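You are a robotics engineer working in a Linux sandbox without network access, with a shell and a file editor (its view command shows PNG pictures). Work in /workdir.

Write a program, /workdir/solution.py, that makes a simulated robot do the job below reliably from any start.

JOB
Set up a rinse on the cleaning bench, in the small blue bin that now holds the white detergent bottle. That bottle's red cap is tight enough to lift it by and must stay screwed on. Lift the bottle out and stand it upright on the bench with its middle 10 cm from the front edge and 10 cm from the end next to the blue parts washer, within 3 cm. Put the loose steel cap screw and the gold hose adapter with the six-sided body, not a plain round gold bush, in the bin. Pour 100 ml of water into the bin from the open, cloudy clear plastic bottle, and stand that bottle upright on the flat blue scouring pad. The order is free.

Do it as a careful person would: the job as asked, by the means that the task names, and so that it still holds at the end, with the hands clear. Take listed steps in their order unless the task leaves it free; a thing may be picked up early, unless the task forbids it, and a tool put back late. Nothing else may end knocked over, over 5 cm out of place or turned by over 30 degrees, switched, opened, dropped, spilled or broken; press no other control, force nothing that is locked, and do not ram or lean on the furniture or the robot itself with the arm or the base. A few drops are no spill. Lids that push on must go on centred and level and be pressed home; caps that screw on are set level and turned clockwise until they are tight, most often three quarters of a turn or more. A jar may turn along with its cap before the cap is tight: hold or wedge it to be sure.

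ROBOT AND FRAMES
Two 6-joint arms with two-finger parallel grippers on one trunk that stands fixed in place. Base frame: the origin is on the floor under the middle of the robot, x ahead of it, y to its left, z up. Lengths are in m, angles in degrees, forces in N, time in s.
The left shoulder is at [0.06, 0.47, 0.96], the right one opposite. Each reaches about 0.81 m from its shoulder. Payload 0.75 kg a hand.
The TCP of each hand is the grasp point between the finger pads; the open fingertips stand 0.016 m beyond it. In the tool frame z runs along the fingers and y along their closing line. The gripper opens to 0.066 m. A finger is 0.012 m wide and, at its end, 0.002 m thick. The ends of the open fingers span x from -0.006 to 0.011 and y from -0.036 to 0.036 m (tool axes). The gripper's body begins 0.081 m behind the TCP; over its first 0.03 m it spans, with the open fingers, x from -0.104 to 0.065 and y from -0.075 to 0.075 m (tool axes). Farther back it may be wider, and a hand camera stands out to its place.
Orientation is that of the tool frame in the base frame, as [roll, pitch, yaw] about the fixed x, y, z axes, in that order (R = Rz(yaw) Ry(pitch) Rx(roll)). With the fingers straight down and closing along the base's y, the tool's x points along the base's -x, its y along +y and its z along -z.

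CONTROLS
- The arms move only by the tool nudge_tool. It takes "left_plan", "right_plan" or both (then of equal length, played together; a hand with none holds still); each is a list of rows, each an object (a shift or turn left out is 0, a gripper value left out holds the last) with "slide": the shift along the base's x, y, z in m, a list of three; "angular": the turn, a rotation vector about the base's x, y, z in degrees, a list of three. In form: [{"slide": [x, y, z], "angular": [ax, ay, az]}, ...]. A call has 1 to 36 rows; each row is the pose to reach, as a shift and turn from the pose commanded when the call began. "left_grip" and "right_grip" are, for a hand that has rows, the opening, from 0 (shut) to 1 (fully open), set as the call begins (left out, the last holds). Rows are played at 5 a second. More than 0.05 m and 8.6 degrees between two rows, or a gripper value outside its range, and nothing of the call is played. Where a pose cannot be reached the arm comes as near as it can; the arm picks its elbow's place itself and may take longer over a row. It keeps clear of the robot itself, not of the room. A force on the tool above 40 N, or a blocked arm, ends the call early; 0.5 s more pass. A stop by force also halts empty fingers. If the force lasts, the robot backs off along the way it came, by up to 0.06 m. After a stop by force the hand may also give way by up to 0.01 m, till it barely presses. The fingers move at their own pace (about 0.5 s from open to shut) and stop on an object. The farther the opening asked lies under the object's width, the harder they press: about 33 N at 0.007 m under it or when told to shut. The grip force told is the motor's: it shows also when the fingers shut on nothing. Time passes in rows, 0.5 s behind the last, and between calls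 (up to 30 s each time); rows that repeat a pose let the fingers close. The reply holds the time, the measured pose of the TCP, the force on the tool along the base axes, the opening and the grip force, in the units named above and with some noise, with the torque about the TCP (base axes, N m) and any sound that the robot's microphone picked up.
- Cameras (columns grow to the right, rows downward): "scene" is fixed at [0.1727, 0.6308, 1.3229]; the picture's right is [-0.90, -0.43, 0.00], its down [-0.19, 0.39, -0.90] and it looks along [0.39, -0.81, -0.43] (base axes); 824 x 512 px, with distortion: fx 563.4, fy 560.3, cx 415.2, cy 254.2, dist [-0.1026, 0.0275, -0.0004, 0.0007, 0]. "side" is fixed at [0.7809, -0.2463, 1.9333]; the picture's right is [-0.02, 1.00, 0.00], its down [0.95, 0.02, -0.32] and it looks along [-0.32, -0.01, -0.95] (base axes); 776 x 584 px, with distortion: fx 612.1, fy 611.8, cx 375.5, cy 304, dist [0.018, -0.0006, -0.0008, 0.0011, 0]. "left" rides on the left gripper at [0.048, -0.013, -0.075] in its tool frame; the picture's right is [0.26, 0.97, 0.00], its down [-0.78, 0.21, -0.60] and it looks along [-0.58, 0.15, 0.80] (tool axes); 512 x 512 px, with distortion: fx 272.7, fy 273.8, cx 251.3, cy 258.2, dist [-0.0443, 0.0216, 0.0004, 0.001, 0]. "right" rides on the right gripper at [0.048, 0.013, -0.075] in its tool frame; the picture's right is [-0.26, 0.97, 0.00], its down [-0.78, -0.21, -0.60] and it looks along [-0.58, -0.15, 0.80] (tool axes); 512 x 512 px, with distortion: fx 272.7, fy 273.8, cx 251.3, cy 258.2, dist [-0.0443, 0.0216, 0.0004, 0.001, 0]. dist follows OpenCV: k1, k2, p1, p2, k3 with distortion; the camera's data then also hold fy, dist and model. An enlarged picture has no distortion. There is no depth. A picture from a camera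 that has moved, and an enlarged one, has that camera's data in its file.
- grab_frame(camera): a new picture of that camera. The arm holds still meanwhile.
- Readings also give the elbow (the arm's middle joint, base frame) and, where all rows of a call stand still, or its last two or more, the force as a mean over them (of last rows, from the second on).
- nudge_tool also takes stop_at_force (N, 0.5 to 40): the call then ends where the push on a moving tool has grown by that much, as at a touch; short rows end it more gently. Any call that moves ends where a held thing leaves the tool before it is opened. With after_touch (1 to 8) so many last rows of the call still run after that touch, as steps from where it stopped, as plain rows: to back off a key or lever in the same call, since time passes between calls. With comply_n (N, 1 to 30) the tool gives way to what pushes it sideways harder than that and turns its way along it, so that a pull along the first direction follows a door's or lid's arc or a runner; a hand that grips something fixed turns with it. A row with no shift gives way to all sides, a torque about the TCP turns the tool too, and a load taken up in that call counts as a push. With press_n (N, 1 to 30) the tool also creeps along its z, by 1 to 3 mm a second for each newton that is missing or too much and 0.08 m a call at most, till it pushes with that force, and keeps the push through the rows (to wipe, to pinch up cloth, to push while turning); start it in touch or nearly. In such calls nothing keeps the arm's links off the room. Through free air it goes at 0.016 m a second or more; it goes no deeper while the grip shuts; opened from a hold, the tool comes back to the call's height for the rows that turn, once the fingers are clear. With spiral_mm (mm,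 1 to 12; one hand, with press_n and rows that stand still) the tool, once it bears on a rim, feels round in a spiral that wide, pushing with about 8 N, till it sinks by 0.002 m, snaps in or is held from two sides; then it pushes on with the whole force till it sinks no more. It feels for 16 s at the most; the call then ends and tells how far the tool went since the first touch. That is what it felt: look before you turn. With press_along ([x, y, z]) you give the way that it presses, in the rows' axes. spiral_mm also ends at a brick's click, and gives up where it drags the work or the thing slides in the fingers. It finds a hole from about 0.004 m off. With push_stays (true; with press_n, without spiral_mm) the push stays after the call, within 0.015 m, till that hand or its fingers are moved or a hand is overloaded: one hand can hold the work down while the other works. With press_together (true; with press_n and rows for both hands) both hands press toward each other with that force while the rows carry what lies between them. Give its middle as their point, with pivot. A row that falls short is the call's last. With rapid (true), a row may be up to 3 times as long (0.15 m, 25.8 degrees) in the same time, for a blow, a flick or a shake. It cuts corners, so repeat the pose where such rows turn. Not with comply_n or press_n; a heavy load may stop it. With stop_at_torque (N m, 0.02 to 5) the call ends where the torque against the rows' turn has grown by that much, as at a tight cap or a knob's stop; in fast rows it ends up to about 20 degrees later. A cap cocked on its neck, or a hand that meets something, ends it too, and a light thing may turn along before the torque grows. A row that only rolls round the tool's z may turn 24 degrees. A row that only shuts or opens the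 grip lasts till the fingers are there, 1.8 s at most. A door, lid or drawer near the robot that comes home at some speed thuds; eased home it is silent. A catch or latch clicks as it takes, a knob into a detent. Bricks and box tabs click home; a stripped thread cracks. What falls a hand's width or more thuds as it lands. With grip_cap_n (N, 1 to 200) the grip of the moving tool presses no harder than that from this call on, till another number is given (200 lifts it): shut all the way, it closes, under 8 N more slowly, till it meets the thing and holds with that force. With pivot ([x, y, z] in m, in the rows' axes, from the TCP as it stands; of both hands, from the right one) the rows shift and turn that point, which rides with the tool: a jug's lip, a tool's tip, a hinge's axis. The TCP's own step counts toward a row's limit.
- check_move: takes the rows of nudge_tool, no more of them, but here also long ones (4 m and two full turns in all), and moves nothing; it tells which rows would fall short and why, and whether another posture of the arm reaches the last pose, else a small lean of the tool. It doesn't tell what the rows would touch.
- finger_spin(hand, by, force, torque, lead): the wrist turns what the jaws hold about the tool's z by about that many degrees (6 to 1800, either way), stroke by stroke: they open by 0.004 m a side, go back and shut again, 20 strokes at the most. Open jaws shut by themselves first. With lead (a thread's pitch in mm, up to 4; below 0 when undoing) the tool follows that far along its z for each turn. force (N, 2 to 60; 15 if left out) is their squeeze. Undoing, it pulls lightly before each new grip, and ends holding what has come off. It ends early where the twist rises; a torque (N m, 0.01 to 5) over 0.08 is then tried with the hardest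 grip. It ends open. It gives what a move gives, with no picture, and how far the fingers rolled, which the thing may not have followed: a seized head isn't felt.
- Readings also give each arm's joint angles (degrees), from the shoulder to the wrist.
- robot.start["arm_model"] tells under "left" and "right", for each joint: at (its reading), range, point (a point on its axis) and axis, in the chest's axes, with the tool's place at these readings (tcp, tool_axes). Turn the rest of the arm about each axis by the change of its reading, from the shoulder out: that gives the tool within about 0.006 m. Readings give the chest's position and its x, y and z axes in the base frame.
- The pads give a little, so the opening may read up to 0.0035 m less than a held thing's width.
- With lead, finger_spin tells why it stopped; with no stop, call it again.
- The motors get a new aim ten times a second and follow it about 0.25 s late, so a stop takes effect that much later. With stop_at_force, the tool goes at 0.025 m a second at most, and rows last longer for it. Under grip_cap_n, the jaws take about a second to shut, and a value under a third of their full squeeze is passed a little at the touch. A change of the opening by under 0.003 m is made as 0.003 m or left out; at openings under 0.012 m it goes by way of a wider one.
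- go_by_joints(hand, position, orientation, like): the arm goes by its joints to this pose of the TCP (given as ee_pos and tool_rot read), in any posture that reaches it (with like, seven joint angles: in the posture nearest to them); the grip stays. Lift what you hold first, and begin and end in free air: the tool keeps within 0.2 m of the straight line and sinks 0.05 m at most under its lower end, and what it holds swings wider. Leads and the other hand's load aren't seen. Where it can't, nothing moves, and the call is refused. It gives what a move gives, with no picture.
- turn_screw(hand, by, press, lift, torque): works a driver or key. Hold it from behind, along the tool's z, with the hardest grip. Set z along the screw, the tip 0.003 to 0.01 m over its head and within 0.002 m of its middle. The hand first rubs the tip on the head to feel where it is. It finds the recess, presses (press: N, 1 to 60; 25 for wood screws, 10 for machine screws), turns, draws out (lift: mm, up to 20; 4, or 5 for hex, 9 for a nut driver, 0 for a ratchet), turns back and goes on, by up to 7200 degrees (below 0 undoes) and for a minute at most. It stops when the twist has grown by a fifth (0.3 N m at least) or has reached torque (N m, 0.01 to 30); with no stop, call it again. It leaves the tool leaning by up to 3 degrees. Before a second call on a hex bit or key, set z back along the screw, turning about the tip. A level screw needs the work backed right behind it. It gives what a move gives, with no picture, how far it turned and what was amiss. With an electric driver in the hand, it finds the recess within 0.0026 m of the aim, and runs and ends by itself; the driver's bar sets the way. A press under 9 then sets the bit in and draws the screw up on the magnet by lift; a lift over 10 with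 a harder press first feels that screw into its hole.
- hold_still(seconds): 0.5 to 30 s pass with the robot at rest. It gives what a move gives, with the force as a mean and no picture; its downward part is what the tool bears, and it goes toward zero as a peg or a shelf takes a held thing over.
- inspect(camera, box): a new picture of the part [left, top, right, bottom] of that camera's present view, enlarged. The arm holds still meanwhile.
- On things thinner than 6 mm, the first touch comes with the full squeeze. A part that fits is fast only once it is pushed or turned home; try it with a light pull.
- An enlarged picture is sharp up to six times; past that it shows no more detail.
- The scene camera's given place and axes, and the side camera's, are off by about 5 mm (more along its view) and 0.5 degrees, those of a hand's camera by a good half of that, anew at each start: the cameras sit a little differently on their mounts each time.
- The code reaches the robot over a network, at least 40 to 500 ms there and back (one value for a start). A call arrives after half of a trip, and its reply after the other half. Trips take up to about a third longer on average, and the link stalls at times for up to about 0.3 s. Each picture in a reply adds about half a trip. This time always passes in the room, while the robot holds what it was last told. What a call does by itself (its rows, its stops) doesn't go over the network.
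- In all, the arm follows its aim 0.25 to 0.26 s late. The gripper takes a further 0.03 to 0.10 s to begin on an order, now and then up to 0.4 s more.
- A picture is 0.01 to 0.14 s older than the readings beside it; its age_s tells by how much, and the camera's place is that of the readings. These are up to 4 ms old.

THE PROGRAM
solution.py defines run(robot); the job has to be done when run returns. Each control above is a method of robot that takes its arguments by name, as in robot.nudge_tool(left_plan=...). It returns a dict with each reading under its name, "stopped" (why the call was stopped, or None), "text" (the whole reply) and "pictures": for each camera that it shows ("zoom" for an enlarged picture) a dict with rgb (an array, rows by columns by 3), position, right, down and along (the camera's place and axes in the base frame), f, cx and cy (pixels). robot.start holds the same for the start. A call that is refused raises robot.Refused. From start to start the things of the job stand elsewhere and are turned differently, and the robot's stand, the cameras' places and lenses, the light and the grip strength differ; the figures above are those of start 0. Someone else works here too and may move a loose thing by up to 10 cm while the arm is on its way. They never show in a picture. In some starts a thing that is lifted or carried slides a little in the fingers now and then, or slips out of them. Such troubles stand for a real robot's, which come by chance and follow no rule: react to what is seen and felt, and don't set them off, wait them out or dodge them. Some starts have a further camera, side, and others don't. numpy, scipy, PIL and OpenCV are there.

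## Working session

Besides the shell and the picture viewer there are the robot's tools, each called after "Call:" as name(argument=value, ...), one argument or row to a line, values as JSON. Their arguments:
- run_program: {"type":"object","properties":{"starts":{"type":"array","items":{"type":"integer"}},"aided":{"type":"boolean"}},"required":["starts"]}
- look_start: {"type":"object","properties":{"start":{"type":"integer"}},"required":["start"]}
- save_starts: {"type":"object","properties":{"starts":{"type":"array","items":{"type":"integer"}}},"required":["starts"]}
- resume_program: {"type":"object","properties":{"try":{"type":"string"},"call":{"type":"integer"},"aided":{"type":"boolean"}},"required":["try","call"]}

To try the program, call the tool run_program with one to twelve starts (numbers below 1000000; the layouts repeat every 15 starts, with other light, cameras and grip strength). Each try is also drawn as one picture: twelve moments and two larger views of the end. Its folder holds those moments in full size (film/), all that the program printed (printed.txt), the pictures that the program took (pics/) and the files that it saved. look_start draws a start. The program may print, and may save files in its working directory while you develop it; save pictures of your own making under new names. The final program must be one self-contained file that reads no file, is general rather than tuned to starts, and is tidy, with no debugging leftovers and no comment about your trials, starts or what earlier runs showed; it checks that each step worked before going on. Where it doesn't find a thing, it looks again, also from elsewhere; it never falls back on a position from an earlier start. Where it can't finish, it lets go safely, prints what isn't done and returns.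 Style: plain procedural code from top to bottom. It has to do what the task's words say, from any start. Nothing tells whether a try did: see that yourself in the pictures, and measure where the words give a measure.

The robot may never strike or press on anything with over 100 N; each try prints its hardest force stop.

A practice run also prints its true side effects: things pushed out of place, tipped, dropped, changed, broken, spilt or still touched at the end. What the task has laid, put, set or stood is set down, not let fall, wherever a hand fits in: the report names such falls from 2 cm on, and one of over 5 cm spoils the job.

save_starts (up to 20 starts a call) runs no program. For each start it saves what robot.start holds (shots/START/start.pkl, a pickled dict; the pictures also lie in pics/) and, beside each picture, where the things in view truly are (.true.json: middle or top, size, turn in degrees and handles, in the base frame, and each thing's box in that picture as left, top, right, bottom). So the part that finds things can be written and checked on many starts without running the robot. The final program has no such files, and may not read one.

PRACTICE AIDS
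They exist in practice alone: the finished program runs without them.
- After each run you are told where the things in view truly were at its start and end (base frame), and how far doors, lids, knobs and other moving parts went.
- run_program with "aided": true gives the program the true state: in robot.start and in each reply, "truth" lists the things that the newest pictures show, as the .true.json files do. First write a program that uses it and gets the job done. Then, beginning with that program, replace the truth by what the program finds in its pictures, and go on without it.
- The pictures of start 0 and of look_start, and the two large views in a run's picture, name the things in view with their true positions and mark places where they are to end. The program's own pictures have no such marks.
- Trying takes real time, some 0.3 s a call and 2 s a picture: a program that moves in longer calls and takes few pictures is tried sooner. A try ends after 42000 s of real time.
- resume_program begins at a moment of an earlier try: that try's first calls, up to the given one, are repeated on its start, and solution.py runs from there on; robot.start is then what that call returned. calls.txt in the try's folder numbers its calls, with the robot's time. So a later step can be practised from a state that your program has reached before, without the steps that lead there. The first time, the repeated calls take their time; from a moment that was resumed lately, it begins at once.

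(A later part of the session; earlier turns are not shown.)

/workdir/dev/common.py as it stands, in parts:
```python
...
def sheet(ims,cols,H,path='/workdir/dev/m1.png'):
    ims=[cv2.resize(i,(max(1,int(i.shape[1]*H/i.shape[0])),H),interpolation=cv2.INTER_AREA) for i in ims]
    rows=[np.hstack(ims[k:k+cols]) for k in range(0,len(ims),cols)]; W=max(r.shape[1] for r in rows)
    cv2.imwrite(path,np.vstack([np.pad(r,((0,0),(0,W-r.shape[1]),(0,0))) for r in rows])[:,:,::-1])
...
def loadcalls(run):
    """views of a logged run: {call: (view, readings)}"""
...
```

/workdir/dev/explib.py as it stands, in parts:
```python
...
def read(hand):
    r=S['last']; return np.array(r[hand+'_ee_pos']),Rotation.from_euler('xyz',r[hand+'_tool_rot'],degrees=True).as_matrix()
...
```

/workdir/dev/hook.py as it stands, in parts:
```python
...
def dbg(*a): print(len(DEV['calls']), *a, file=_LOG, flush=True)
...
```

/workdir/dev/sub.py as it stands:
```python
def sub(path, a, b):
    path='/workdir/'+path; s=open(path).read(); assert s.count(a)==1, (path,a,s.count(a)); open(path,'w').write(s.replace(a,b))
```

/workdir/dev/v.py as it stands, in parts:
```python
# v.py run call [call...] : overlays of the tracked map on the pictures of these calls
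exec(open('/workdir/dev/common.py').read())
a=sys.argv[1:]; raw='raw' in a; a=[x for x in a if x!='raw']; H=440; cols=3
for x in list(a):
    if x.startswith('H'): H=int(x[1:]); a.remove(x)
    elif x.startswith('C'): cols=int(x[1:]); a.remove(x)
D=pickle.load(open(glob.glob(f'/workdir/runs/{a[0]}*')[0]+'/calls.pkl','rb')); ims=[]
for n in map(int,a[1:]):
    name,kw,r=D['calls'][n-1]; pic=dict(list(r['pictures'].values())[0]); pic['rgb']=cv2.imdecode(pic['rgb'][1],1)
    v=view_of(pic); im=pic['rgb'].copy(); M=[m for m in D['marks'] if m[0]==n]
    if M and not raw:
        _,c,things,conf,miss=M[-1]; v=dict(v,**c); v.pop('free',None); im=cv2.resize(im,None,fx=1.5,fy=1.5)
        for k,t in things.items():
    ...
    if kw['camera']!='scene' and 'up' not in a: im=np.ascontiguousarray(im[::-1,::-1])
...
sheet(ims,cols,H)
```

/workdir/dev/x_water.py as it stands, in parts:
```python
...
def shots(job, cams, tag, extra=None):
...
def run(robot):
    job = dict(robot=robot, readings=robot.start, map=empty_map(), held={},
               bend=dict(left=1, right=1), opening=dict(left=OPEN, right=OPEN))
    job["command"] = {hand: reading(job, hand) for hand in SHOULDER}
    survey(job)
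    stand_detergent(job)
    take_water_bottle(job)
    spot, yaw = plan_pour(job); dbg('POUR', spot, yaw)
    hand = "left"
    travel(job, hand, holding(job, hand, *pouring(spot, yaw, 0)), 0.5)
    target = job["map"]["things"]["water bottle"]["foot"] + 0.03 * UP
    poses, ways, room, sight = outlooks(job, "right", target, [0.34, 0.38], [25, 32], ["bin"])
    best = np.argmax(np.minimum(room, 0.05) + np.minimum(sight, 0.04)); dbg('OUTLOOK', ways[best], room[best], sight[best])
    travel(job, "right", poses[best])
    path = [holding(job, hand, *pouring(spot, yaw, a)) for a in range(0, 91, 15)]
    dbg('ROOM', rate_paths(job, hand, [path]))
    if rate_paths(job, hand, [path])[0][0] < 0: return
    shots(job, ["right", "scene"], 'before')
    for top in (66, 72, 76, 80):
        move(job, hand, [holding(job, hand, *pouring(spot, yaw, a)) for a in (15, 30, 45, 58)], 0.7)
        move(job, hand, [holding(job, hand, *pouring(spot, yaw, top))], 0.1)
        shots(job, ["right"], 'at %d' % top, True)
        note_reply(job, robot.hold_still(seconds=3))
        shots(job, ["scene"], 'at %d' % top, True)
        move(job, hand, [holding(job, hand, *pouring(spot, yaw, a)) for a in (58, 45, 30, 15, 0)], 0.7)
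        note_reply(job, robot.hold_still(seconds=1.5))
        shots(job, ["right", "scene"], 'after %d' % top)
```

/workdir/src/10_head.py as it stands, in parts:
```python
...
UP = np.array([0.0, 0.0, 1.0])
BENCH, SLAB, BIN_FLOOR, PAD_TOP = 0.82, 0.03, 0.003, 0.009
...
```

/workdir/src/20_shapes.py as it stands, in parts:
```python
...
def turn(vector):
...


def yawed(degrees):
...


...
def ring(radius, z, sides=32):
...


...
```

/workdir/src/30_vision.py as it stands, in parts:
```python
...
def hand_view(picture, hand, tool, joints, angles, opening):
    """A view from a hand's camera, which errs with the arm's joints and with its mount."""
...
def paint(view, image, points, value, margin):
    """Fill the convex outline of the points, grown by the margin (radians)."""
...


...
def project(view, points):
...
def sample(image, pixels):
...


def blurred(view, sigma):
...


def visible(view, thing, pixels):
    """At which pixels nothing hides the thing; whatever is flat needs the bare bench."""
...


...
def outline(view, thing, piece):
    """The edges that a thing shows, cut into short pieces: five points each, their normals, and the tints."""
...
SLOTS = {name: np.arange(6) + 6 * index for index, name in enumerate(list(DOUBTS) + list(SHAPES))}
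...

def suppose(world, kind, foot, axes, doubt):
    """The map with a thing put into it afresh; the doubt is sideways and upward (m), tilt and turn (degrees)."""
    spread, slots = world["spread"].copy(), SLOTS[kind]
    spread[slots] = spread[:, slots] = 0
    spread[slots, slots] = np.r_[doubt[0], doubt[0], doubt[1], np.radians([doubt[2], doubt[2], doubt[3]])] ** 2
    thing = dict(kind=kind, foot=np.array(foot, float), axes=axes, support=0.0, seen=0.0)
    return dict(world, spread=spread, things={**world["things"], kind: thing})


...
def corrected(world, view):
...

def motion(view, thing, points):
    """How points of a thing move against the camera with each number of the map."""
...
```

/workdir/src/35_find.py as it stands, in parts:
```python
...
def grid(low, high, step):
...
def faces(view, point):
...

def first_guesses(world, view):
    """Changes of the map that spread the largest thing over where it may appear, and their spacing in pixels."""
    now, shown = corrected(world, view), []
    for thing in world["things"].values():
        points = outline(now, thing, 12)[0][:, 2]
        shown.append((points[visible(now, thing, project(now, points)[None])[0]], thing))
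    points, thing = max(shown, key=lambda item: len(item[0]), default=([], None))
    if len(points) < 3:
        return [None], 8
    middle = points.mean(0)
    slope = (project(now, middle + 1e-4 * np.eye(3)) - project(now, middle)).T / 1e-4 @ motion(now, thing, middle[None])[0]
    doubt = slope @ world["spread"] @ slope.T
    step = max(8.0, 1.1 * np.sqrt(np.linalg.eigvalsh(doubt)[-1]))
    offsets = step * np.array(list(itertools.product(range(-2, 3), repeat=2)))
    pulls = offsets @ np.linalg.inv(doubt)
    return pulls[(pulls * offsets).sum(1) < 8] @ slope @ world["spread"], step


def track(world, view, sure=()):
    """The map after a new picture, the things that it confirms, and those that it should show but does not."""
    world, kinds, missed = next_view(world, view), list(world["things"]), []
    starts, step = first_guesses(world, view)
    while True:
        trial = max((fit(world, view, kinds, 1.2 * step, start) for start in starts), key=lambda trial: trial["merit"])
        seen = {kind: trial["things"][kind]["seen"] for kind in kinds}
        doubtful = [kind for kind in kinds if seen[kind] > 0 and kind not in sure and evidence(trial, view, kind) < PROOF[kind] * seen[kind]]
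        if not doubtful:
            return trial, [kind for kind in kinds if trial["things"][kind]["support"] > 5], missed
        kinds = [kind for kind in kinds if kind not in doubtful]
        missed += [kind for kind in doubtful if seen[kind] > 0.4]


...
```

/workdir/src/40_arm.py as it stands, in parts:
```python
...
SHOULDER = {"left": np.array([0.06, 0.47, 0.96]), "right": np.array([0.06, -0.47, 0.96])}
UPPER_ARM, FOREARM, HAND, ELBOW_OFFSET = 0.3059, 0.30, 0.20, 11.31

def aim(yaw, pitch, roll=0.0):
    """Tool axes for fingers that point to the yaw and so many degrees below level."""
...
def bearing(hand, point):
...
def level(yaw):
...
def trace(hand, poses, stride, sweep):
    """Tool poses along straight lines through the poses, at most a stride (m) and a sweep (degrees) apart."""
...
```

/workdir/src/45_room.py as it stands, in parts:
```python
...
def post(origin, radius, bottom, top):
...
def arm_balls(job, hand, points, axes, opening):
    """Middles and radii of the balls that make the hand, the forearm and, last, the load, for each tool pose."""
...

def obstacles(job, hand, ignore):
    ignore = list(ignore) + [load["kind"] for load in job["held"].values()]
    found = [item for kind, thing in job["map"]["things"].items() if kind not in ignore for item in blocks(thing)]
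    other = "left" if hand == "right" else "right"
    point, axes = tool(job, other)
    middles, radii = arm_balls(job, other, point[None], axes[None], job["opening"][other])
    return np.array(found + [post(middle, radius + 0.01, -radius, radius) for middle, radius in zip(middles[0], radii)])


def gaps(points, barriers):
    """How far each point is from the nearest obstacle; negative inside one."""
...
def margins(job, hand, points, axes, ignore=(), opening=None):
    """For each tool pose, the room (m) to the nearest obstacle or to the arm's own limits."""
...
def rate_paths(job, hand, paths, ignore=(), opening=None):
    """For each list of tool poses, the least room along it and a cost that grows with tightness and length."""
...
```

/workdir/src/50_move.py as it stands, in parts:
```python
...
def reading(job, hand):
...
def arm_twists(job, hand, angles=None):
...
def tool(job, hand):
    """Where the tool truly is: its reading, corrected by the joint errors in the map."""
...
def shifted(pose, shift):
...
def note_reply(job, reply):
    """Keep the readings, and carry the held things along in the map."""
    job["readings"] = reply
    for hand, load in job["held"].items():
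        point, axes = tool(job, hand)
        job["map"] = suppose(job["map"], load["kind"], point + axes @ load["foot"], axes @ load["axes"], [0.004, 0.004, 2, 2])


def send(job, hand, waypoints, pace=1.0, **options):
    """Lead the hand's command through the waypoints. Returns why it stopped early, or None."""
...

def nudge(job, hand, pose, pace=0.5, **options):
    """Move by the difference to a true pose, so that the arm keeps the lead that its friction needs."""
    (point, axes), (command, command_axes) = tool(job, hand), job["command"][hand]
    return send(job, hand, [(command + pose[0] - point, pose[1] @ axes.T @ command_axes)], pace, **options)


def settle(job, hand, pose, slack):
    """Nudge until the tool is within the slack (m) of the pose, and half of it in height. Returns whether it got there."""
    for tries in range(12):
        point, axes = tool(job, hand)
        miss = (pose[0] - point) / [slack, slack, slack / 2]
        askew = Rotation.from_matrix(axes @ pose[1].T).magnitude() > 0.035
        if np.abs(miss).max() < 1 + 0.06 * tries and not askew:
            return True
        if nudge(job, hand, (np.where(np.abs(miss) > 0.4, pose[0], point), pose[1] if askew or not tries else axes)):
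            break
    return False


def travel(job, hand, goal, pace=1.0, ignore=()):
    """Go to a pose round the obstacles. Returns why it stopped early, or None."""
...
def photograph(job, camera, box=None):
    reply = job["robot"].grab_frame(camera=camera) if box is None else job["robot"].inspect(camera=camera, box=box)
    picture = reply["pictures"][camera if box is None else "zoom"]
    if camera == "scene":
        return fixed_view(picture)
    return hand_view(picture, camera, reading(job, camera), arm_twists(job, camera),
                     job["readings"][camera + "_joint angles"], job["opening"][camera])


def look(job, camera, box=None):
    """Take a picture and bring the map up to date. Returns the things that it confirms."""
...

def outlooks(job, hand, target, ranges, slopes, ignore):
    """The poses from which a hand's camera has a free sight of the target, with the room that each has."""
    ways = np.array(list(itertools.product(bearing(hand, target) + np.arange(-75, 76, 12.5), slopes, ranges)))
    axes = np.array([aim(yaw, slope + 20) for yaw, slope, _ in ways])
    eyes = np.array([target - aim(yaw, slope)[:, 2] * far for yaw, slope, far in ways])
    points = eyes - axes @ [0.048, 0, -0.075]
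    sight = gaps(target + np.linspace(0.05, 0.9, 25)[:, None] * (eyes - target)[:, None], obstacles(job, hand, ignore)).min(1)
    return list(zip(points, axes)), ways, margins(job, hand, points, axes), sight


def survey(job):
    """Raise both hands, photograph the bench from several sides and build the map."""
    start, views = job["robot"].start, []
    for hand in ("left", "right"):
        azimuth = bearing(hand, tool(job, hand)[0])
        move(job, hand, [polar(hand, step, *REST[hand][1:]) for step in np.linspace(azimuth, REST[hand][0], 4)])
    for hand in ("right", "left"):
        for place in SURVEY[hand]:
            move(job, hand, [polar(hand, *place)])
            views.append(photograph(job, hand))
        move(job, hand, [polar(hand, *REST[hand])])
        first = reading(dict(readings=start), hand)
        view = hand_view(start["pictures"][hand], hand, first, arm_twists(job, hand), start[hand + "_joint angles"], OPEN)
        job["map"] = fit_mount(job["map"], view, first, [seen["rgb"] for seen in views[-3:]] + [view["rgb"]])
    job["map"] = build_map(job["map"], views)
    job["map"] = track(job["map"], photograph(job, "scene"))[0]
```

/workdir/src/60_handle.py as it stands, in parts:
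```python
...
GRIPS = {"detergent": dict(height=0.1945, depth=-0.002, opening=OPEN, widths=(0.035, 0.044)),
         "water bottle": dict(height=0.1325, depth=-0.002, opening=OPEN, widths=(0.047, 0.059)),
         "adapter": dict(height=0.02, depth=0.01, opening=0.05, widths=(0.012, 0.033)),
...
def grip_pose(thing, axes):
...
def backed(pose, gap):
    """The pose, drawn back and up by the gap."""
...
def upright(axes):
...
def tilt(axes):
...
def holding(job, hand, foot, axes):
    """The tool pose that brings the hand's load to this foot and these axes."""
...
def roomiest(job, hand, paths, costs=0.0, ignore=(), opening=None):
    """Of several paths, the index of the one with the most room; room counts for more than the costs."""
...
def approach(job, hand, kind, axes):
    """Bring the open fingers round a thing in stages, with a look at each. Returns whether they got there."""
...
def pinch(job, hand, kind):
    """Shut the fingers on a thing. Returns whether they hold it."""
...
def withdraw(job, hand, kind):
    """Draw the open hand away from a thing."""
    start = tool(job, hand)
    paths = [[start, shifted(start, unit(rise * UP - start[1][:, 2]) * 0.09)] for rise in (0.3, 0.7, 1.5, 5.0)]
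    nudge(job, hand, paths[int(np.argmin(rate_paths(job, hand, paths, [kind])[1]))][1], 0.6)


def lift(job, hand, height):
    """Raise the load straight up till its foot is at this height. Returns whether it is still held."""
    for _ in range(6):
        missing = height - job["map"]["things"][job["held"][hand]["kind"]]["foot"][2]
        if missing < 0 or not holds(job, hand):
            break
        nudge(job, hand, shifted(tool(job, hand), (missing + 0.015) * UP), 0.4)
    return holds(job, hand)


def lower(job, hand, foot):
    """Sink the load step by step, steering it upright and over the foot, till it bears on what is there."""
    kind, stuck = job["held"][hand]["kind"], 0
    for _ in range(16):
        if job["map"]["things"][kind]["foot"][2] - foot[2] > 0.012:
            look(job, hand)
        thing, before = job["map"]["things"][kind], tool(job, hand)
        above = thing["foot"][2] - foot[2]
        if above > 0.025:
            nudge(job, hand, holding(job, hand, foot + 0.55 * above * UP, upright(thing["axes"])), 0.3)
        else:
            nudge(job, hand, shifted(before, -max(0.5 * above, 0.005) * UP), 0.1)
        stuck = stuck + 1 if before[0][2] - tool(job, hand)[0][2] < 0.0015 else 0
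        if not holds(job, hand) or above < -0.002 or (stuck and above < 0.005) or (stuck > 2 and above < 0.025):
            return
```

View /workdir/dev/m1.png

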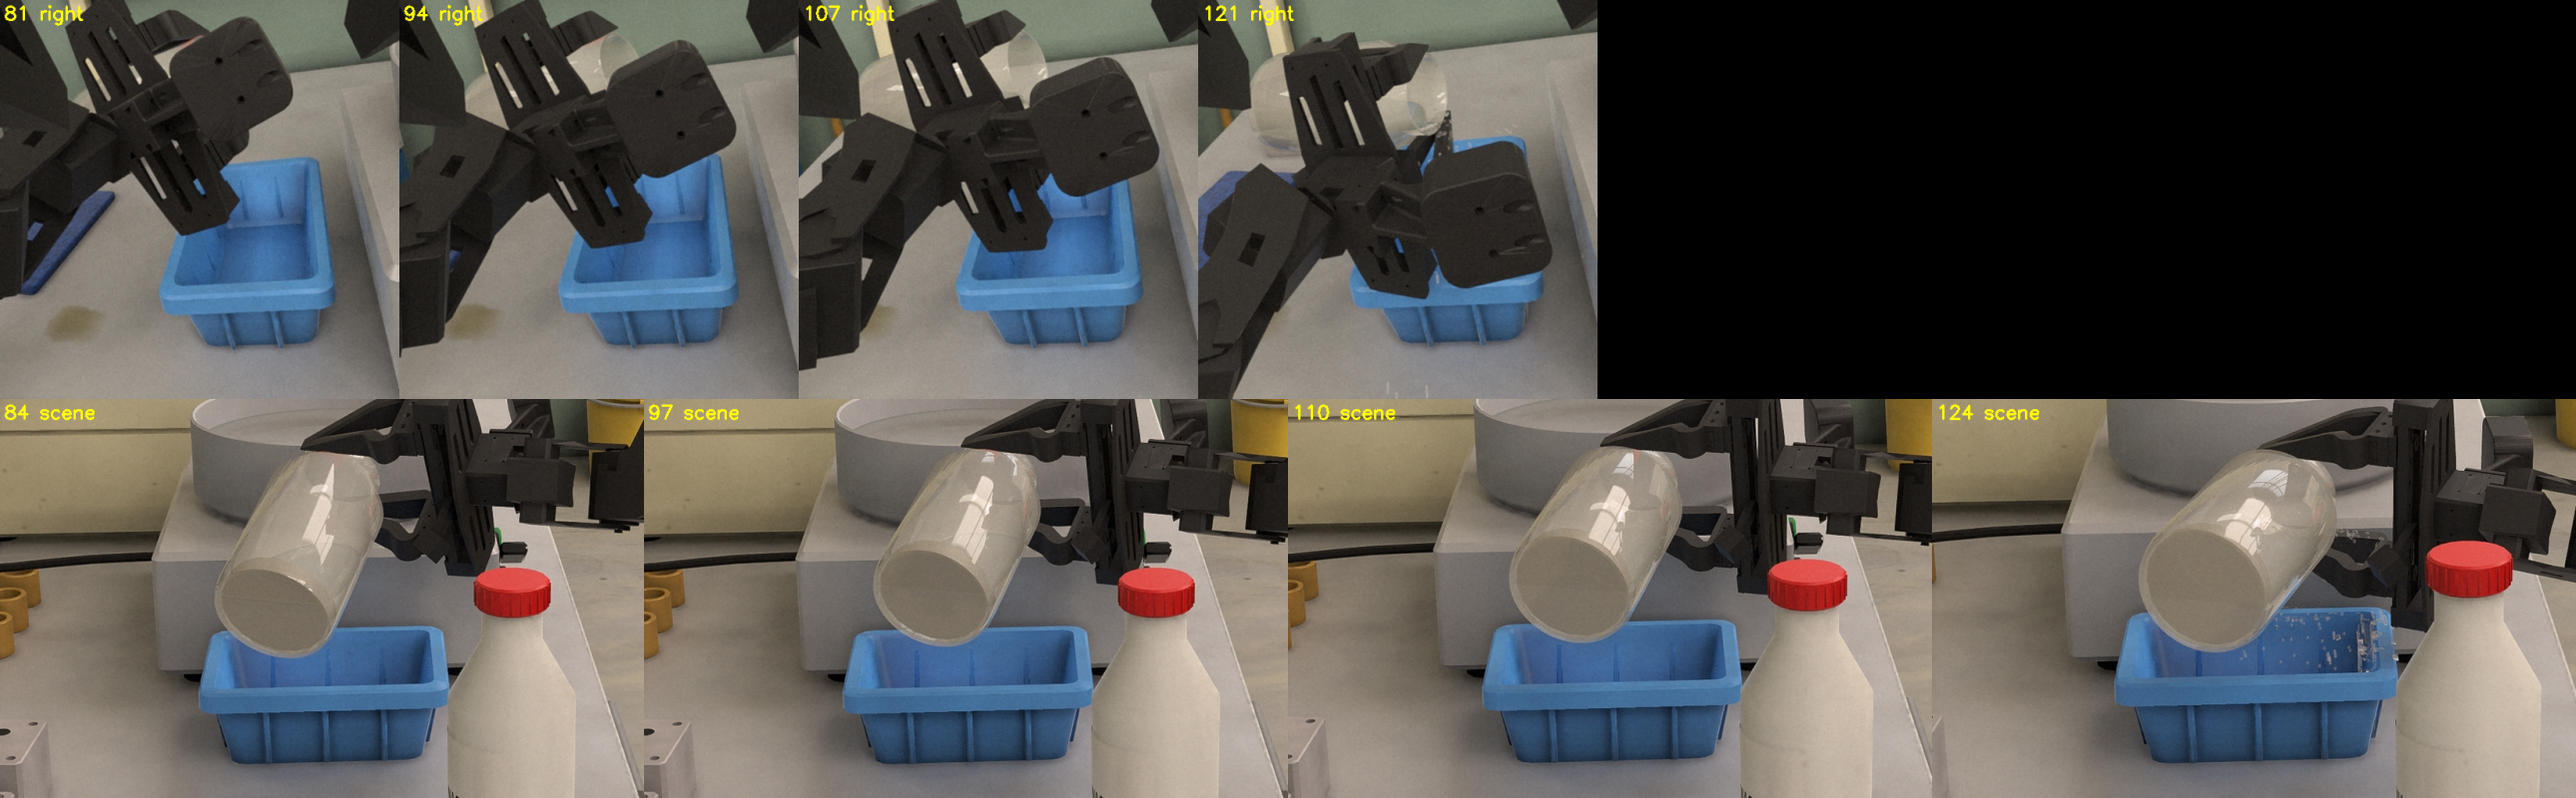

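```bash
cd /workdir; python - <<'E'
exec(open('/workdir/dev/common.py').read())
D,start,V,get=loadcalls('014')
a=get(121)[0]['rgb'][::-1,::-1]; b=get(124)[0]['rgb']; print(a.shape,b.shape)
h,w=a.shape[:2]; H,W=b.shape[:2]
sheet([a[int(.05*h):int(.8*h),int(.2*w):int(.95*w)], b[int(.1*H):int(.8*H),int(.42*W):int(.85*W)]],2,640)
E
```

```text
(512, 512, 3) (511, 824, 3)
```

View /workdir/dev/m1.png

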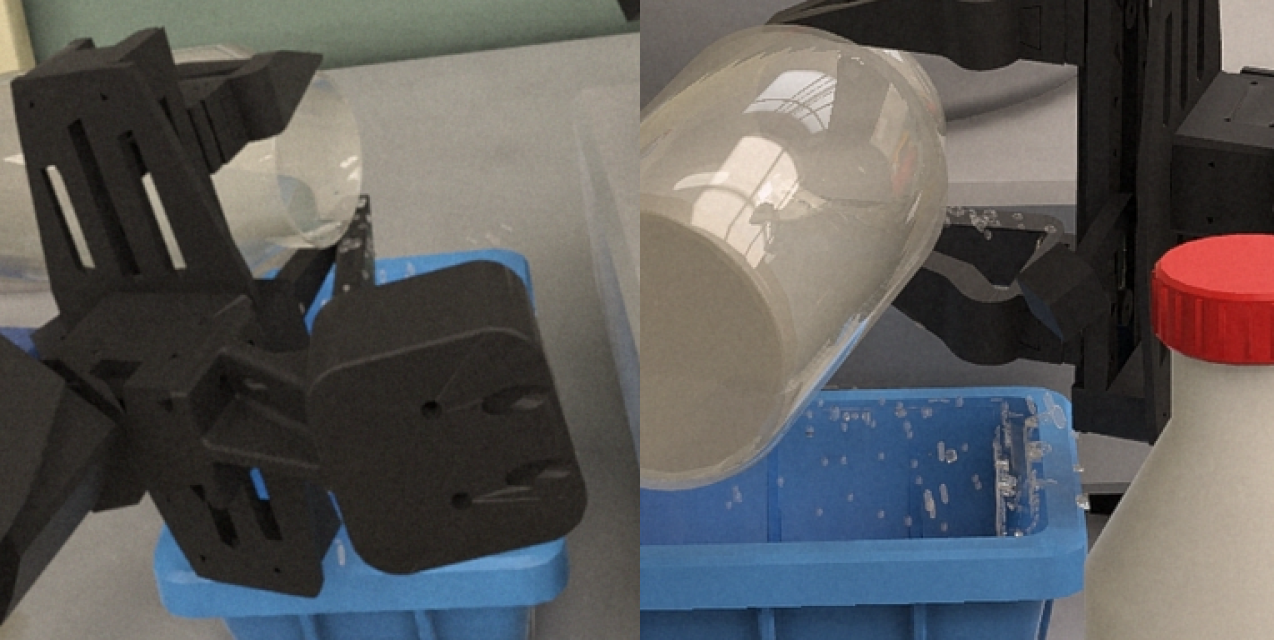

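```bash
cd /workdir; python - <<'E'
exec(open('/workdir/dev/common.py').read())
D,start,V,get=loadcalls('014')
ims=[]
for n in (77,116,130):
    b=get(n)[0]['rgb']; H,W=b.shape[:2]; ims.append(b[:,int(.27*W):int(.73*W)])
ims.append(get(128)[0]['rgb'][::-1,::-1])
sheet(ims,4,520)
E
```

```text
(no output)
```

View /workdir/dev/m1.png

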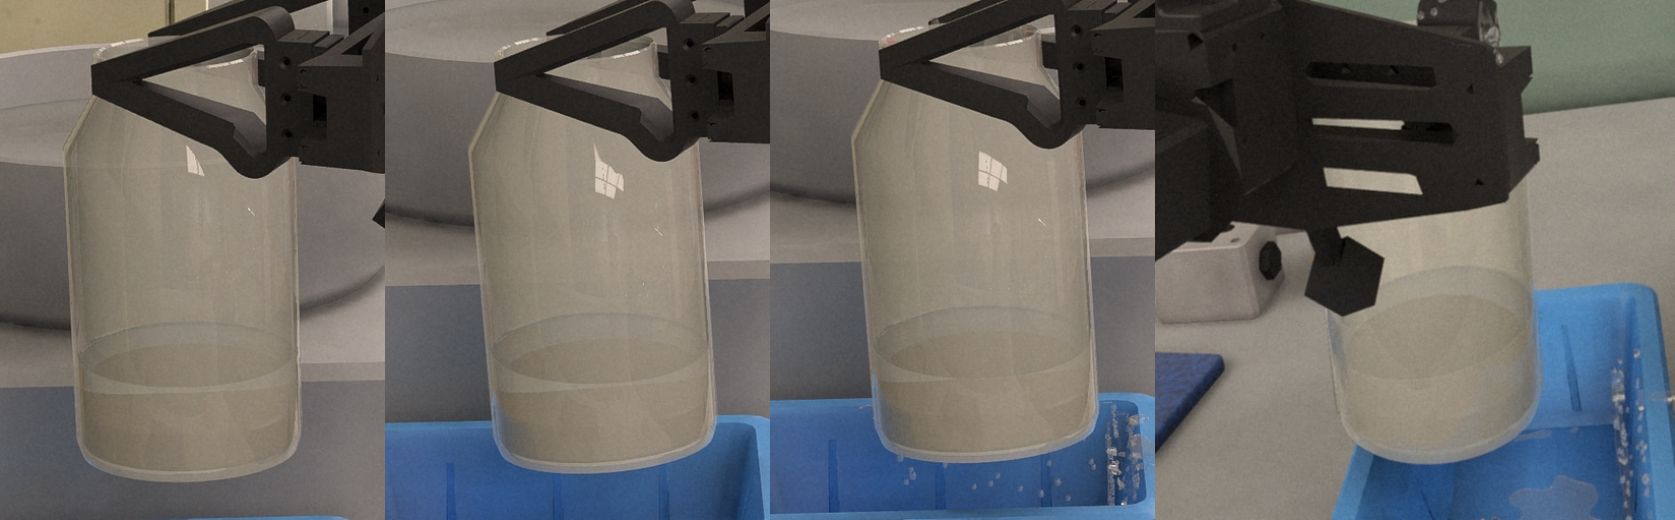

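```bash
cd /workdir; cat > dev/t_unw.py <<'E'
exec(open('/workdir/dev/common.py').read())
D,start,V,get=loadcalls(sys.argv[1]); M={m[0]:m for m in D['marks']}; ims=[]
for n in map(int,sys.argv[2:]):
    _,c,things,_,_=M[n]; v=dict(get(n)[0],**c); t=things['water bottle']
    hs=np.arange(0.06,-0.005,-0.0002); az=np.degrees(np.arctan2(*(t['foot']-v['position'])[1::-1]))
    rim=ring(0.038,0,240)@yawed(az-90).T
    P=t['foot']+hs[:,None,None]*t['axes'][:,2]+rim
    u=sample(blurred(v,0.8),project(v,P)); g=u.mean(-1); d=g-cv2.GaussianBlur(g,(0,0),0.1,sigmaY=8)
    d=cv2.GaussianBlur(d,(0,0),3,sigmaY=0.5)
    im=np.dstack([np.clip(128+d*3000,0,255).astype(np.uint8)]*3); im[::50,:6]=(255,0,0)
    ims.append(im)
sheet(ims,6,400)
E
python dev/t_unw.py 014 77 90 116 130 88 128
```

```text
(no output)
```

View /workdir/dev/m1.png

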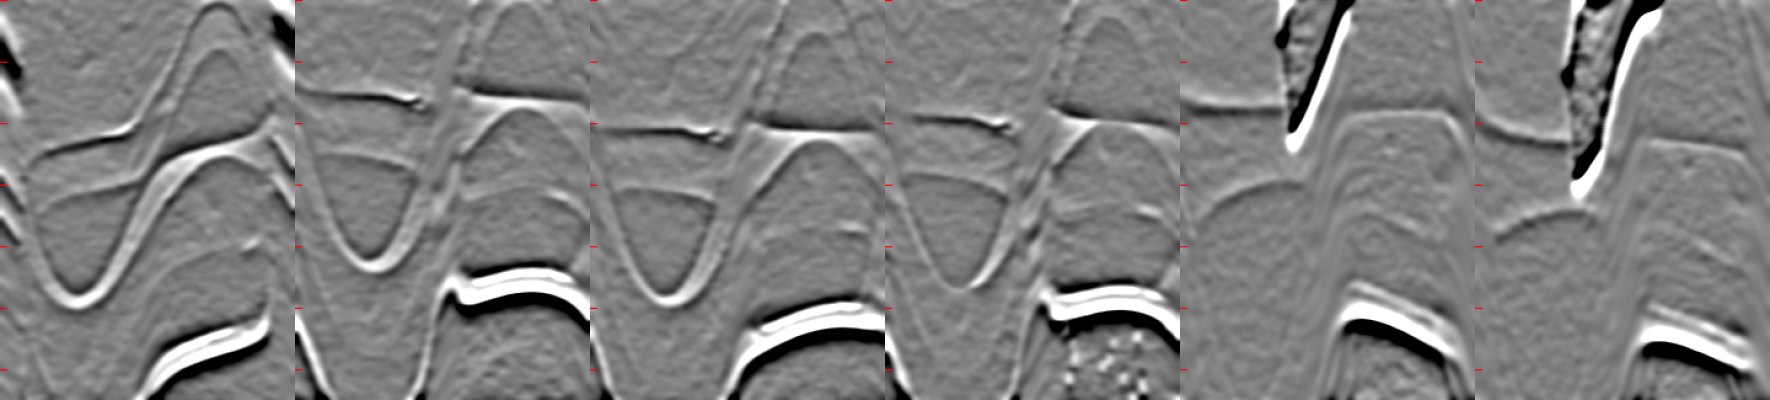

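```bash
cd /workdir; python dev/v.py 014 70 77 116 H430; grep -E '^(70|71|74|75|76|77|80|81|83|84|87|88|89|90) track' runs/014_start3/dev.txt | sed 's/det([^)]*)//; s/bin([^)]*)//; s/ada([^)]*)//; s/pad([^)]*)//' | cut -c1-150
```

```text
70 track left wat(462,23,88|10|t3) sup [33] strain 1 [1.7s]
71 track scene     wat(462,23,88|10|t3) sup [40, 21, 14, 48, 28] strain 1 MISSED ['bench'] [0.2s]
74 track right   ben(292,251,-1|-0|t0) wat(478,-78,118|-20|t1) sup [36, 44, 12, 37] strain 5 MISSED ['detergent'] [1.2s]
75 track right   wat(476,-77,119|-20|t1) sup [7, 13, 60] strain 6 [0.4s]
76 track scene     wat(475,-77,119|-20|t1) sup [42, 31, 14, 48, 15] strain 1 MISSED ['bench'] [0.2s]
77 track scene  wat(475,-78,120|-20|t1) sup [22, 22] strain -4 [0.1s]
80 track right  wat(524,25,142|-19|t66) sup [37, 39] strain 1 MISSED ['detergent', 'pad'] [0.1s]
81 track right  wat(525,26,141|-20|t66) sup [45, 35] strain 5 MISSED ['pad'] [0.1s]
83 track scene     wat(532,26,141|-20|t65) sup [40, 25, 14, 48, 34] strain 4 MISSED ['bench'] [0.2s]
84 track scene   ben(293,251,-1|-0|t0) wat(532,27,141|-21|t65) sup [31, 16, 11, 48] strain 6 [0.1s]
87 track right   ben(292,252,-1|-0|t0) wat(485,-89,69|-20|t5) sup [32, 44, 5, 33] strain 5 MISSED ['detergent'] [0.7s]
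88 track right   wat(488,-88,68|-20|t5) sup [24, 8, 57] strain 4 [0.5s]
89 track scene     wat(486,-89,69|-22|t5) sup [42, 24, 14, 48, 20] strain 6 MISSED ['bench'] [0.2s]
90 track scene   wat(485,-89,69|-23|t5) sup [22, 15, 41] strain 7 [0.1s]
```

View /workdir/dev/m1.png

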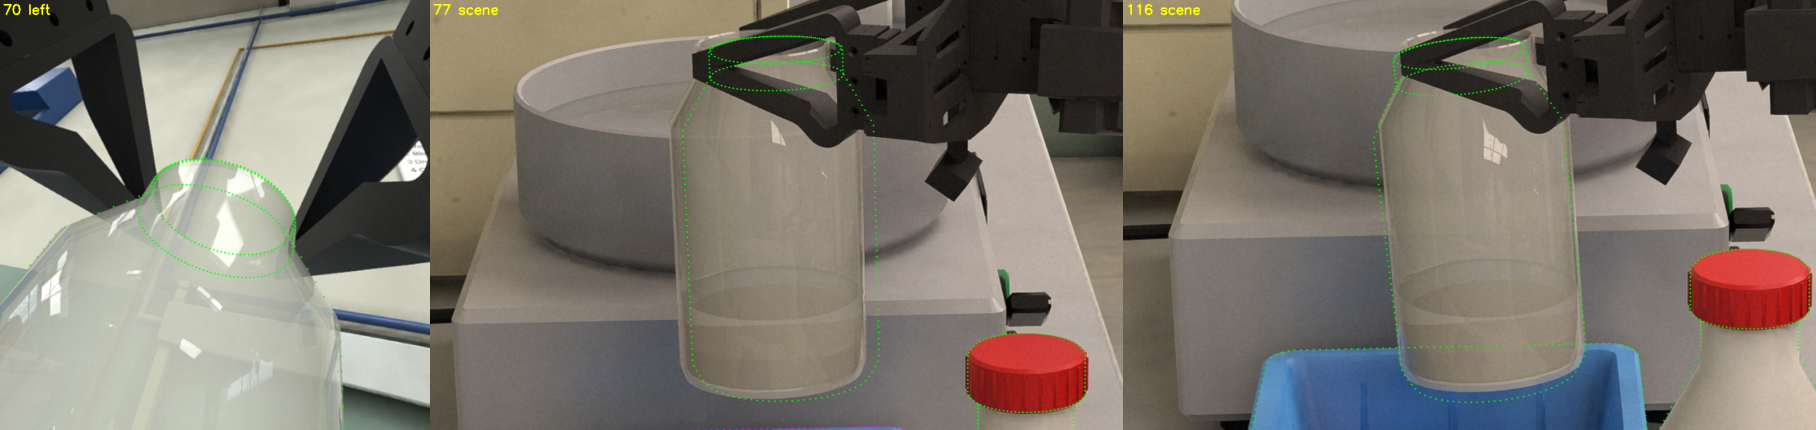

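```bash
cd /workdir; python - <<'E'
exec(open('dev/sub.py').read())
s=open('src/35_find.py').read(); i=s.index('def first_guesses('); j=s.index('def track(')
s=s[:i]+'''def first_guesses(world, view):
    """Changes of the map that spread a large, ill-known thing over where it may appear, and their spacing in pixels."""
    now, shown = corrected(world, view), []
    for thing in world["things"].values():
        points = outline(now, thing, 12)[0][:, 2]
        points = points[visible(now, thing, project(now, points)[None])[0]]
        if len(points) > 2 and thing["kind"] != "bench":
            middle = points.mean(0)
            slope = (project(now, middle + 1e-4 * np.eye(3)) - project(now, middle)).T / 1e-4 @ motion(now, thing, middle[None])[0]
            shown.append((len(points) * np.trace(slope @ world["spread"] @ slope.T), slope))
    if not shown:
        return [None], 8
    slope = max(shown, key=lambda item: item[0])[1]
    doubt = slope @ world["spread"] @ slope.T
    step = max(8.0, 0.8 * np.sqrt(np.linalg.eigvalsh(doubt)[-1]))
    offsets = step * np.array(list(itertools.product(range(-3, 4), repeat=2)))
    pulls = offsets @ np.linalg.inv(doubt)
    return pulls[(pulls * offsets).sum(1) < 7] @ slope @ world["spread"], step


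'''+s[j:]
open('src/35_find.py','w').write(s)
sub('src/30_vision.py','''def suppose(world, kind, foot, axes, doubt):
    """The map with a thing put into it afresh; the doubt is sideways and upward (m), tilt and turn (degrees)."""
    spread, slots = world["spread"].copy(), SLOTS[kind]
    spread[slots] = spread[:, slots] = 0
    spread[slots, slots] = np.r_[doubt[0], doubt[0], doubt[1], np.radians([doubt[2], doubt[2], doubt[3]])] ** 2
''','''def suppose(world, kind, foot, axes, doubt, lever=np.zeros(3)):
    """The map with a thing put into it afresh.

    The doubt is sideways and upward (m), tilt and turn (degrees); it holds at the lever's end from the foot.
    """
    spread, slots = world["spread"].copy(), SLOTS[kind]
    root = np.diag(np.r_[doubt[0], doubt[0], doubt[1], np.radians([doubt[2], doubt[2], doubt[3]])])
    root[:3, 3:] = np.cross(lever, root[3:, 3:]).T
    spread[slots] = spread[:, slots] = 0
    spread[np.ix_(slots, slots)] = root @ root.T
''')
sub('src/50_move.py','''axes @ load["axes"], [0.004, 0.004, 2, 2])''','''axes @ load["axes"],
                             [0.004, 0.004, 2, 2], -axes @ load["foot"])''')
sub('src/50_move.py','''    return hand_view(picture, camera, reading(job, camera), arm_twists(job, camera),
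                     job["readings"][camera + "_joint angles"], job["opening"][camera])
''','''    view = hand_view(picture, camera, reading(job, camera), arm_twists(job, camera),
                     job["readings"][camera + "_joint angles"], job["opening"][camera])
    now, (middles, radii) = corrected(job["map"], view), present_balls(job, OTHER[camera])
    for middle, radius in zip(middles[:31], radii):
        if faces(now, middle):
            paint(now, view["free"], middle + radius * grid([-1.6] * 3, [1.6] * 3, 2), 0.0, 0.01)
    return view
''')
sub('src/50_move.py','''    for hand, load in job["held"].items():
        point, axes = tool(job, hand)
        thing = job["map"]["things"][load["kind"]]
        if load["kind"] in confirmed:
            load.update(foot=(thing["foot"] - point) @ axes, axes=axes.T @ thing["axes"])
''','''    load = job["held"].get(camera)
    if load and load["kind"] in confirmed:
        (point, axes), thing = tool(job, camera), job["map"]["things"][load["kind"]]
        load.update(foot=(thing["foot"] - point) @ axes, axes=axes.T @ thing["axes"])
''')
sub('src/45_room.py','''def obstacles(job, hand, ignore):''','''def present_balls(job, hand):
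    point, axes = tool(job, hand)
    middles, radii = arm_balls(job, hand, point[None], axes[None], job["opening"][hand])
    return middles[0], radii


def obstacles(job, hand, ignore):''')
sub('src/45_room.py','''    other = "left" if hand == "right" else "right"
    point, axes = tool(job, other)
    middles, radii = arm_balls(job, other, point[None], axes[None], job["opening"][other])
    return np.array(found + [post(middle, radius + 0.01, -radius, radius) for middle, radius in zip(middles[0], radii)])''','''    return found + [post(middle, radius + 0.01, -radius, radius) for middle, radius in zip(*present_balls(job, OTHER[hand]))]''')
sub('src/40_arm.py','UPPER_ARM, FOREARM,','OTHER = {"left": "right", "right": "left"}\nUPPER_ARM, FOREARM,') if False else None
s=open('src/40_arm.py').read(); open('src/40_arm.py','w').write(s.replace('UPPER_ARM, FOREARM, HAND,','OTHER = {"left": "right", "right": "left"}\nUPPER_ARM, FOREARM, HAND,',1))
s=open('src/50_move.py').read(); i=s.index('def nudge('); j=s.index('def settle(')
s=s[:i]+'''def nudge(job, hand, poses, pace=0.5):
    """Move by the differences to true poses, so that the arm keeps the lead that its friction needs."""
    (point, axes), (command, command_axes) = tool(job, hand), job["command"][hand]
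    return send(job, hand, [(command + pose[0] - point, pose[1] @ axes.T @ command_axes) for pose in poses], pace)


'''+s[j:]
s=s.replace('nudge(job, hand, (np.where(np.abs(miss) > 0.4, pose[0], point), pose[1] if askew or not tries else axes))','nudge(job, hand, [(np.where(np.abs(miss) > 0.4, pose[0], point), pose[1] if askew or not tries else axes)])')
i=s.index('def outlooks('); j=s.index('def survey(')
s=s[:i]+'''def outlooks(job, hand, target, ranges, slopes, kind):
    """Poses from which a hand's camera faces a spot on a thing, with their yaw, slope and range, and their room or free sight."""
    ways = np.array(list(itertools.product(bearing(hand, target) + np.arange(-75, 76, 12.5), slopes, ranges)))
    axes = np.array([aim(yaw, slope + 20) for yaw, slope, _ in ways])
    eyes = np.array([target - aim(yaw, slope)[:, 2] * far for yaw, slope, far in ways])
    points = eyes - axes @ [0.048, 0, -0.075]
    sight = gaps(target + np.linspace(0.25, 0.9, 25)[:, None] * (eyes - target)[:, None], obstacles(job, hand, [kind])).min(1)
    return list(zip(points, axes)), ways, np.minimum(margins(job, hand, points, axes), sight - 0.02)


'''+s[j:]
open('src/50_move.py','w').write(s)
s=open('src/60_handle.py').read()
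s=s.replace('nudge(job, hand, paths[int(np.argmin(rate_paths(job, hand, paths, [kind])[1]))][1], 0.6)','nudge(job, hand, paths[int(np.argmin(rate_paths(job, hand, paths, [kind])[1]))][1:], 0.6)')
s=s.replace('nudge(job, hand, shifted(tool(job, hand), (missing + 0.015) * UP), 0.4)','nudge(job, hand, [shifted(tool(job, hand), (missing + 0.015) * UP)], 0.4)')
s=s.replace('nudge(job, hand, holding(job, hand, foot + 0.55 * above * UP, upright(thing["axes"])), 0.3)','nudge(job, hand, [holding(job, hand, foot + 0.55 * above * UP, upright(thing["axes"]))], 0.3)')
s=s.replace('nudge(job, hand, shifted(before, -max(0.5 * above, 0.005) * UP), 0.1)','nudge(job, hand, [shifted(before, -max(0.5 * above, 0.005) * UP)], 0.1)')
s=s.replace('dict(height=0.1325, depth=-0.002,','dict(height=0.131, depth=0.004,')
open('src/60_handle.py','w').write(s)
E
cat > src/75_water.py <<'E'


# ------------------------------------------------------------------ the water

MOUTH, NECK = 0.142, 0.026
FORWARD = 40


def pouring(spot, yaw, angle):
    """Foot and axes of the bottle, tipped to the right about the yaw's direction, with its lip over the spot.

    The bottle's x is the way that the fingers point. It tips partly that way, so that the water misses them.
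    """
    tipped = turn(np.radians(angle) * level(yaw))
    lip = tipped @ (NECK * level(yaw - 90) + MOUTH * UP)
    return spot + 0.1 * np.cos(np.radians(angle)) ** 2 * UP - lip, tipped @ yawed(yaw - FORWARD)


def take_water_bottle(job):
    hand, kind = "right", "water bottle"
    thing = job["map"]["things"][kind]
    poses = [grip_pose(thing, aim(bearing(hand, thing["foot"]) - yaw, 0)) for yaw in range(10, 71, 5)]
    axes = poses[roomiest(job, hand, [[backed(pose, 0.12), pose, shifted(pose, 0.09 * UP)] for pose in poses], 0.0, [kind])][1]
    if not approach(job, hand, kind, axes):
        raise RuntimeError("no hold")
    job["map"]["things"][kind]["axes"] = yawed(np.degrees(np.arctan2(axes[1, 2], axes[0, 2])))
    if not pinch(job, hand, kind):
        raise RuntimeError("no hold")
    lift(job, hand, BENCH + 0.075)
    look(job, hand)


def plan_pour(job):
    """The spot for the lip and the yaw with which the bottle can be tipped over the bin with the most room."""
    hand, tub = "right", job["map"]["things"]["bin"]
    ways = [(tub["foot"] + height * UP - 0.012 * level(yaw - 90), yaw) for height in (0.095, 0.11, 0.125, 0.14) for yaw in range(0, 91, 6)]
    paths = [[holding(job, hand, *pouring(spot, yaw, angle)) for angle in range(0, 106, 15)] for spot, yaw in ways]
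    return ways[roomiest(job, hand, paths, np.array([8 * spot[2] for spot, _ in ways]))]
E
python - <<'E'
s=open('/workdir/dev/x_water.py').read(); s=s[:s.index('    hand = "left"')]
s+='''    hand = "right"
    def tip(angles, pace): return nudge(job, hand, [holding(job, hand, *pouring(spot, yaw, a)) for a in angles], pace)
    def now(): return tilt(job["map"]["things"]["water bottle"]["axes"])
    travel(job, hand, holding(job, hand, *pouring(spot, yaw, 0)), 0.5)
    settle(job, hand, holding(job, hand, *pouring(spot, yaw, 0)), 0.012)
    target = job["map"]["things"]["water bottle"]["foot"] + 0.03 * UP
    poses, ways, room = outlooks(job, "left", target, [0.34, 0.38], [20, 26], "water bottle")
    best = np.argmax(np.minimum(room, 0.04) - 0.0002 * np.abs(ways[:, 0] + 30)); dbg('OUTLOOK', ways[best], room[best])
    travel(job, "left", poses[best])
    path = [holding(job, hand, *pouring(spot, yaw, a)) for a in range(0, 106, 15)]
    dbg('ROOM', rate_paths(job, hand, [path]))
    if rate_paths(job, hand, [path])[0][0] < 0: return
    shots(job, ["left", "scene"], 'before')
    for top in (83, 86, 89, 92):
        tip((15, 30, 45, 60), 0.7); look(job, hand); tip([70], 0.3); look(job, hand)
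        tip([top], 0.2); dbg('TILT', now(), job["readings"]["clock"])
        look(job, hand); dbg('TILT', now())
        shots(job, ["left"], 'at %d' % top, True)
        note_reply(job, robot.hold_still(seconds=1))
        dbg('TILT', now(), job["readings"]["clock"])
        tip((60, 45, 30, 15, 0), 0.7); tip([0], 0.3); look(job, hand)
        note_reply(job, robot.hold_still(seconds=2))
        shots(job, ["left", "scene"], 'after %d' % top)
'''
open('/workdir/dev/x_water.py','w').write(s)
E
cat > dev/tr.py <<'E'
import pickle,sys,glob
D=pickle.load(open(glob.glob(f'/workdir/runs/{sys.argv[1]}*')[0]+'/calls.pkl','rb'))
print(' '.join('%d:%s/%s'%(n,[round(1000*x) for x in t['centre']],t.get('tilt')) for n,(name,kw,r) in enumerate(D['calls'],1) for t in r.get('truth') or [] if n>=int(sys.argv[3]) and t['name']==sys.argv[2] and name==(sys.argv[4:] or ['inspect'])[0]))
E
dev/build.sh dev/wraps.py dev/x_water.py
```

```text
1196 solution.py
```

Call:
run_program(
  starts=[3],
  aided=true,
)

```text
start 3: the program ran to its end; ended at 286 s after 141 calls; force stops 0; side effects: catch bottle is still touched; picture: runs/015_start3/film.png
truly, at the start (base frame, m): detergent bottle middle [0.5, -0.109, 0.918], turned 90.0 degrees; cleaning bench top top [0.46, 0.05, 0.82], turned -90.0 degrees; hose adapter middle [0.314, 0.105, 0.839], turned -53.0 degrees; parts bin middle [0.5, -0.109, 0.85], turned 90.0 degrees; kit screw middle [0.35, -0.076, 0.829], turned 76.0 degrees; catch bottle middle [0.46, 0.021, 0.891], turned 90.0 degrees; scouring pad middle [0.571, 0.138, 0.825], turned -10.0 degrees; detergent bottle cap middle [0.5, -0.109, 1.021], turned 90.0 degrees; ultrasonic bath power switch middle [0.357, -0.25, 0.88], turned to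 -0.0 degrees (shut 0.0, open 90.0); ultrasonic bath time dial middle [0.357, -0.34, 0.88], turned to -0.0 degrees (shut 0.0, open 120.0); ultrasonic bath start button middle [0.36, -0.41, 0.868], slid to -0.0 (shut 0.0, open 0.004)
truly, at the end (base frame, m): detergent bottle middle [0.391, 0.152, 0.915], turned 116.0 degrees; cleaning bench top top [0.46, 0.05, 0.82], turned -90.0 degrees; hose adapter middle [0.314, 0.105, 0.839], turned -53.0 degrees; parts bin middle [0.491, -0.119, 0.85], turned 86.0 degrees; kit screw middle [0.35, -0.076, 0.829], turned 76.0 degrees; catch bottle middle [0.529, -0.077, 0.957], turned 38.0 degrees; scouring pad middle [0.571, 0.138, 0.825], turned -10.0 degrees; detergent bottle cap middle [0.391, 0.152, 1.018], turned 116.0 degrees; oily valve block middle [0.71, -0.003, 0.845], turned -95.0 degrees; ultrasonic bath power switch middle [0.357, -0.25, 0.88], turned to -0.0 degrees (shut 0.0, open 90.0); oily valve block middle [0.711, 0.107, 0.845], turned -94.0 degrees; ultrasonic bath time dial middle [0.357, -0.34, 0.88], turned to -0.0 degrees (shut 0.0, open 120.0); oily bush middle [0.771, -0.29, 0.835], turned -93.0 degrees; ultrasonic bath start button middle [0.36, -0.41, 0.868], slid to -0.0 (shut 0.0, open 0.004); cleaning bench clean rag drawer middle [0.448, -0.3, 0.696], slid to -0.0 (shut 0.0, open 0.336); oily bearing cover middle [0.85, 0.071, 0.836], turned -90.0 degrees
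truly, parts that move: ultrasonic bath power switch turns from 0 (shut) to 90 (open) degrees: -0 at the start, -0 to -0 on the way, -0 at the end; ultrasonic bath time dial turns from 0 (shut) to 120 (open) degrees: -0 at the start, -0 to -0 on the way, -0 at the end; ultrasonic bath start button slides from 0 (shut) to 4 (open) mm: -0 at the start, -0 to -0 on the way, -0 at the end; drying oven power switch turns from 0 (shut) to 90 (open) degrees: -0 at the start, -0 to -0 on the way, -0 at the end; cleaning bench clean rag drawer slides from 0 (shut) to 336 (open) mm: -0 at the start, -0 to -0 on the way, -0 at the end
```

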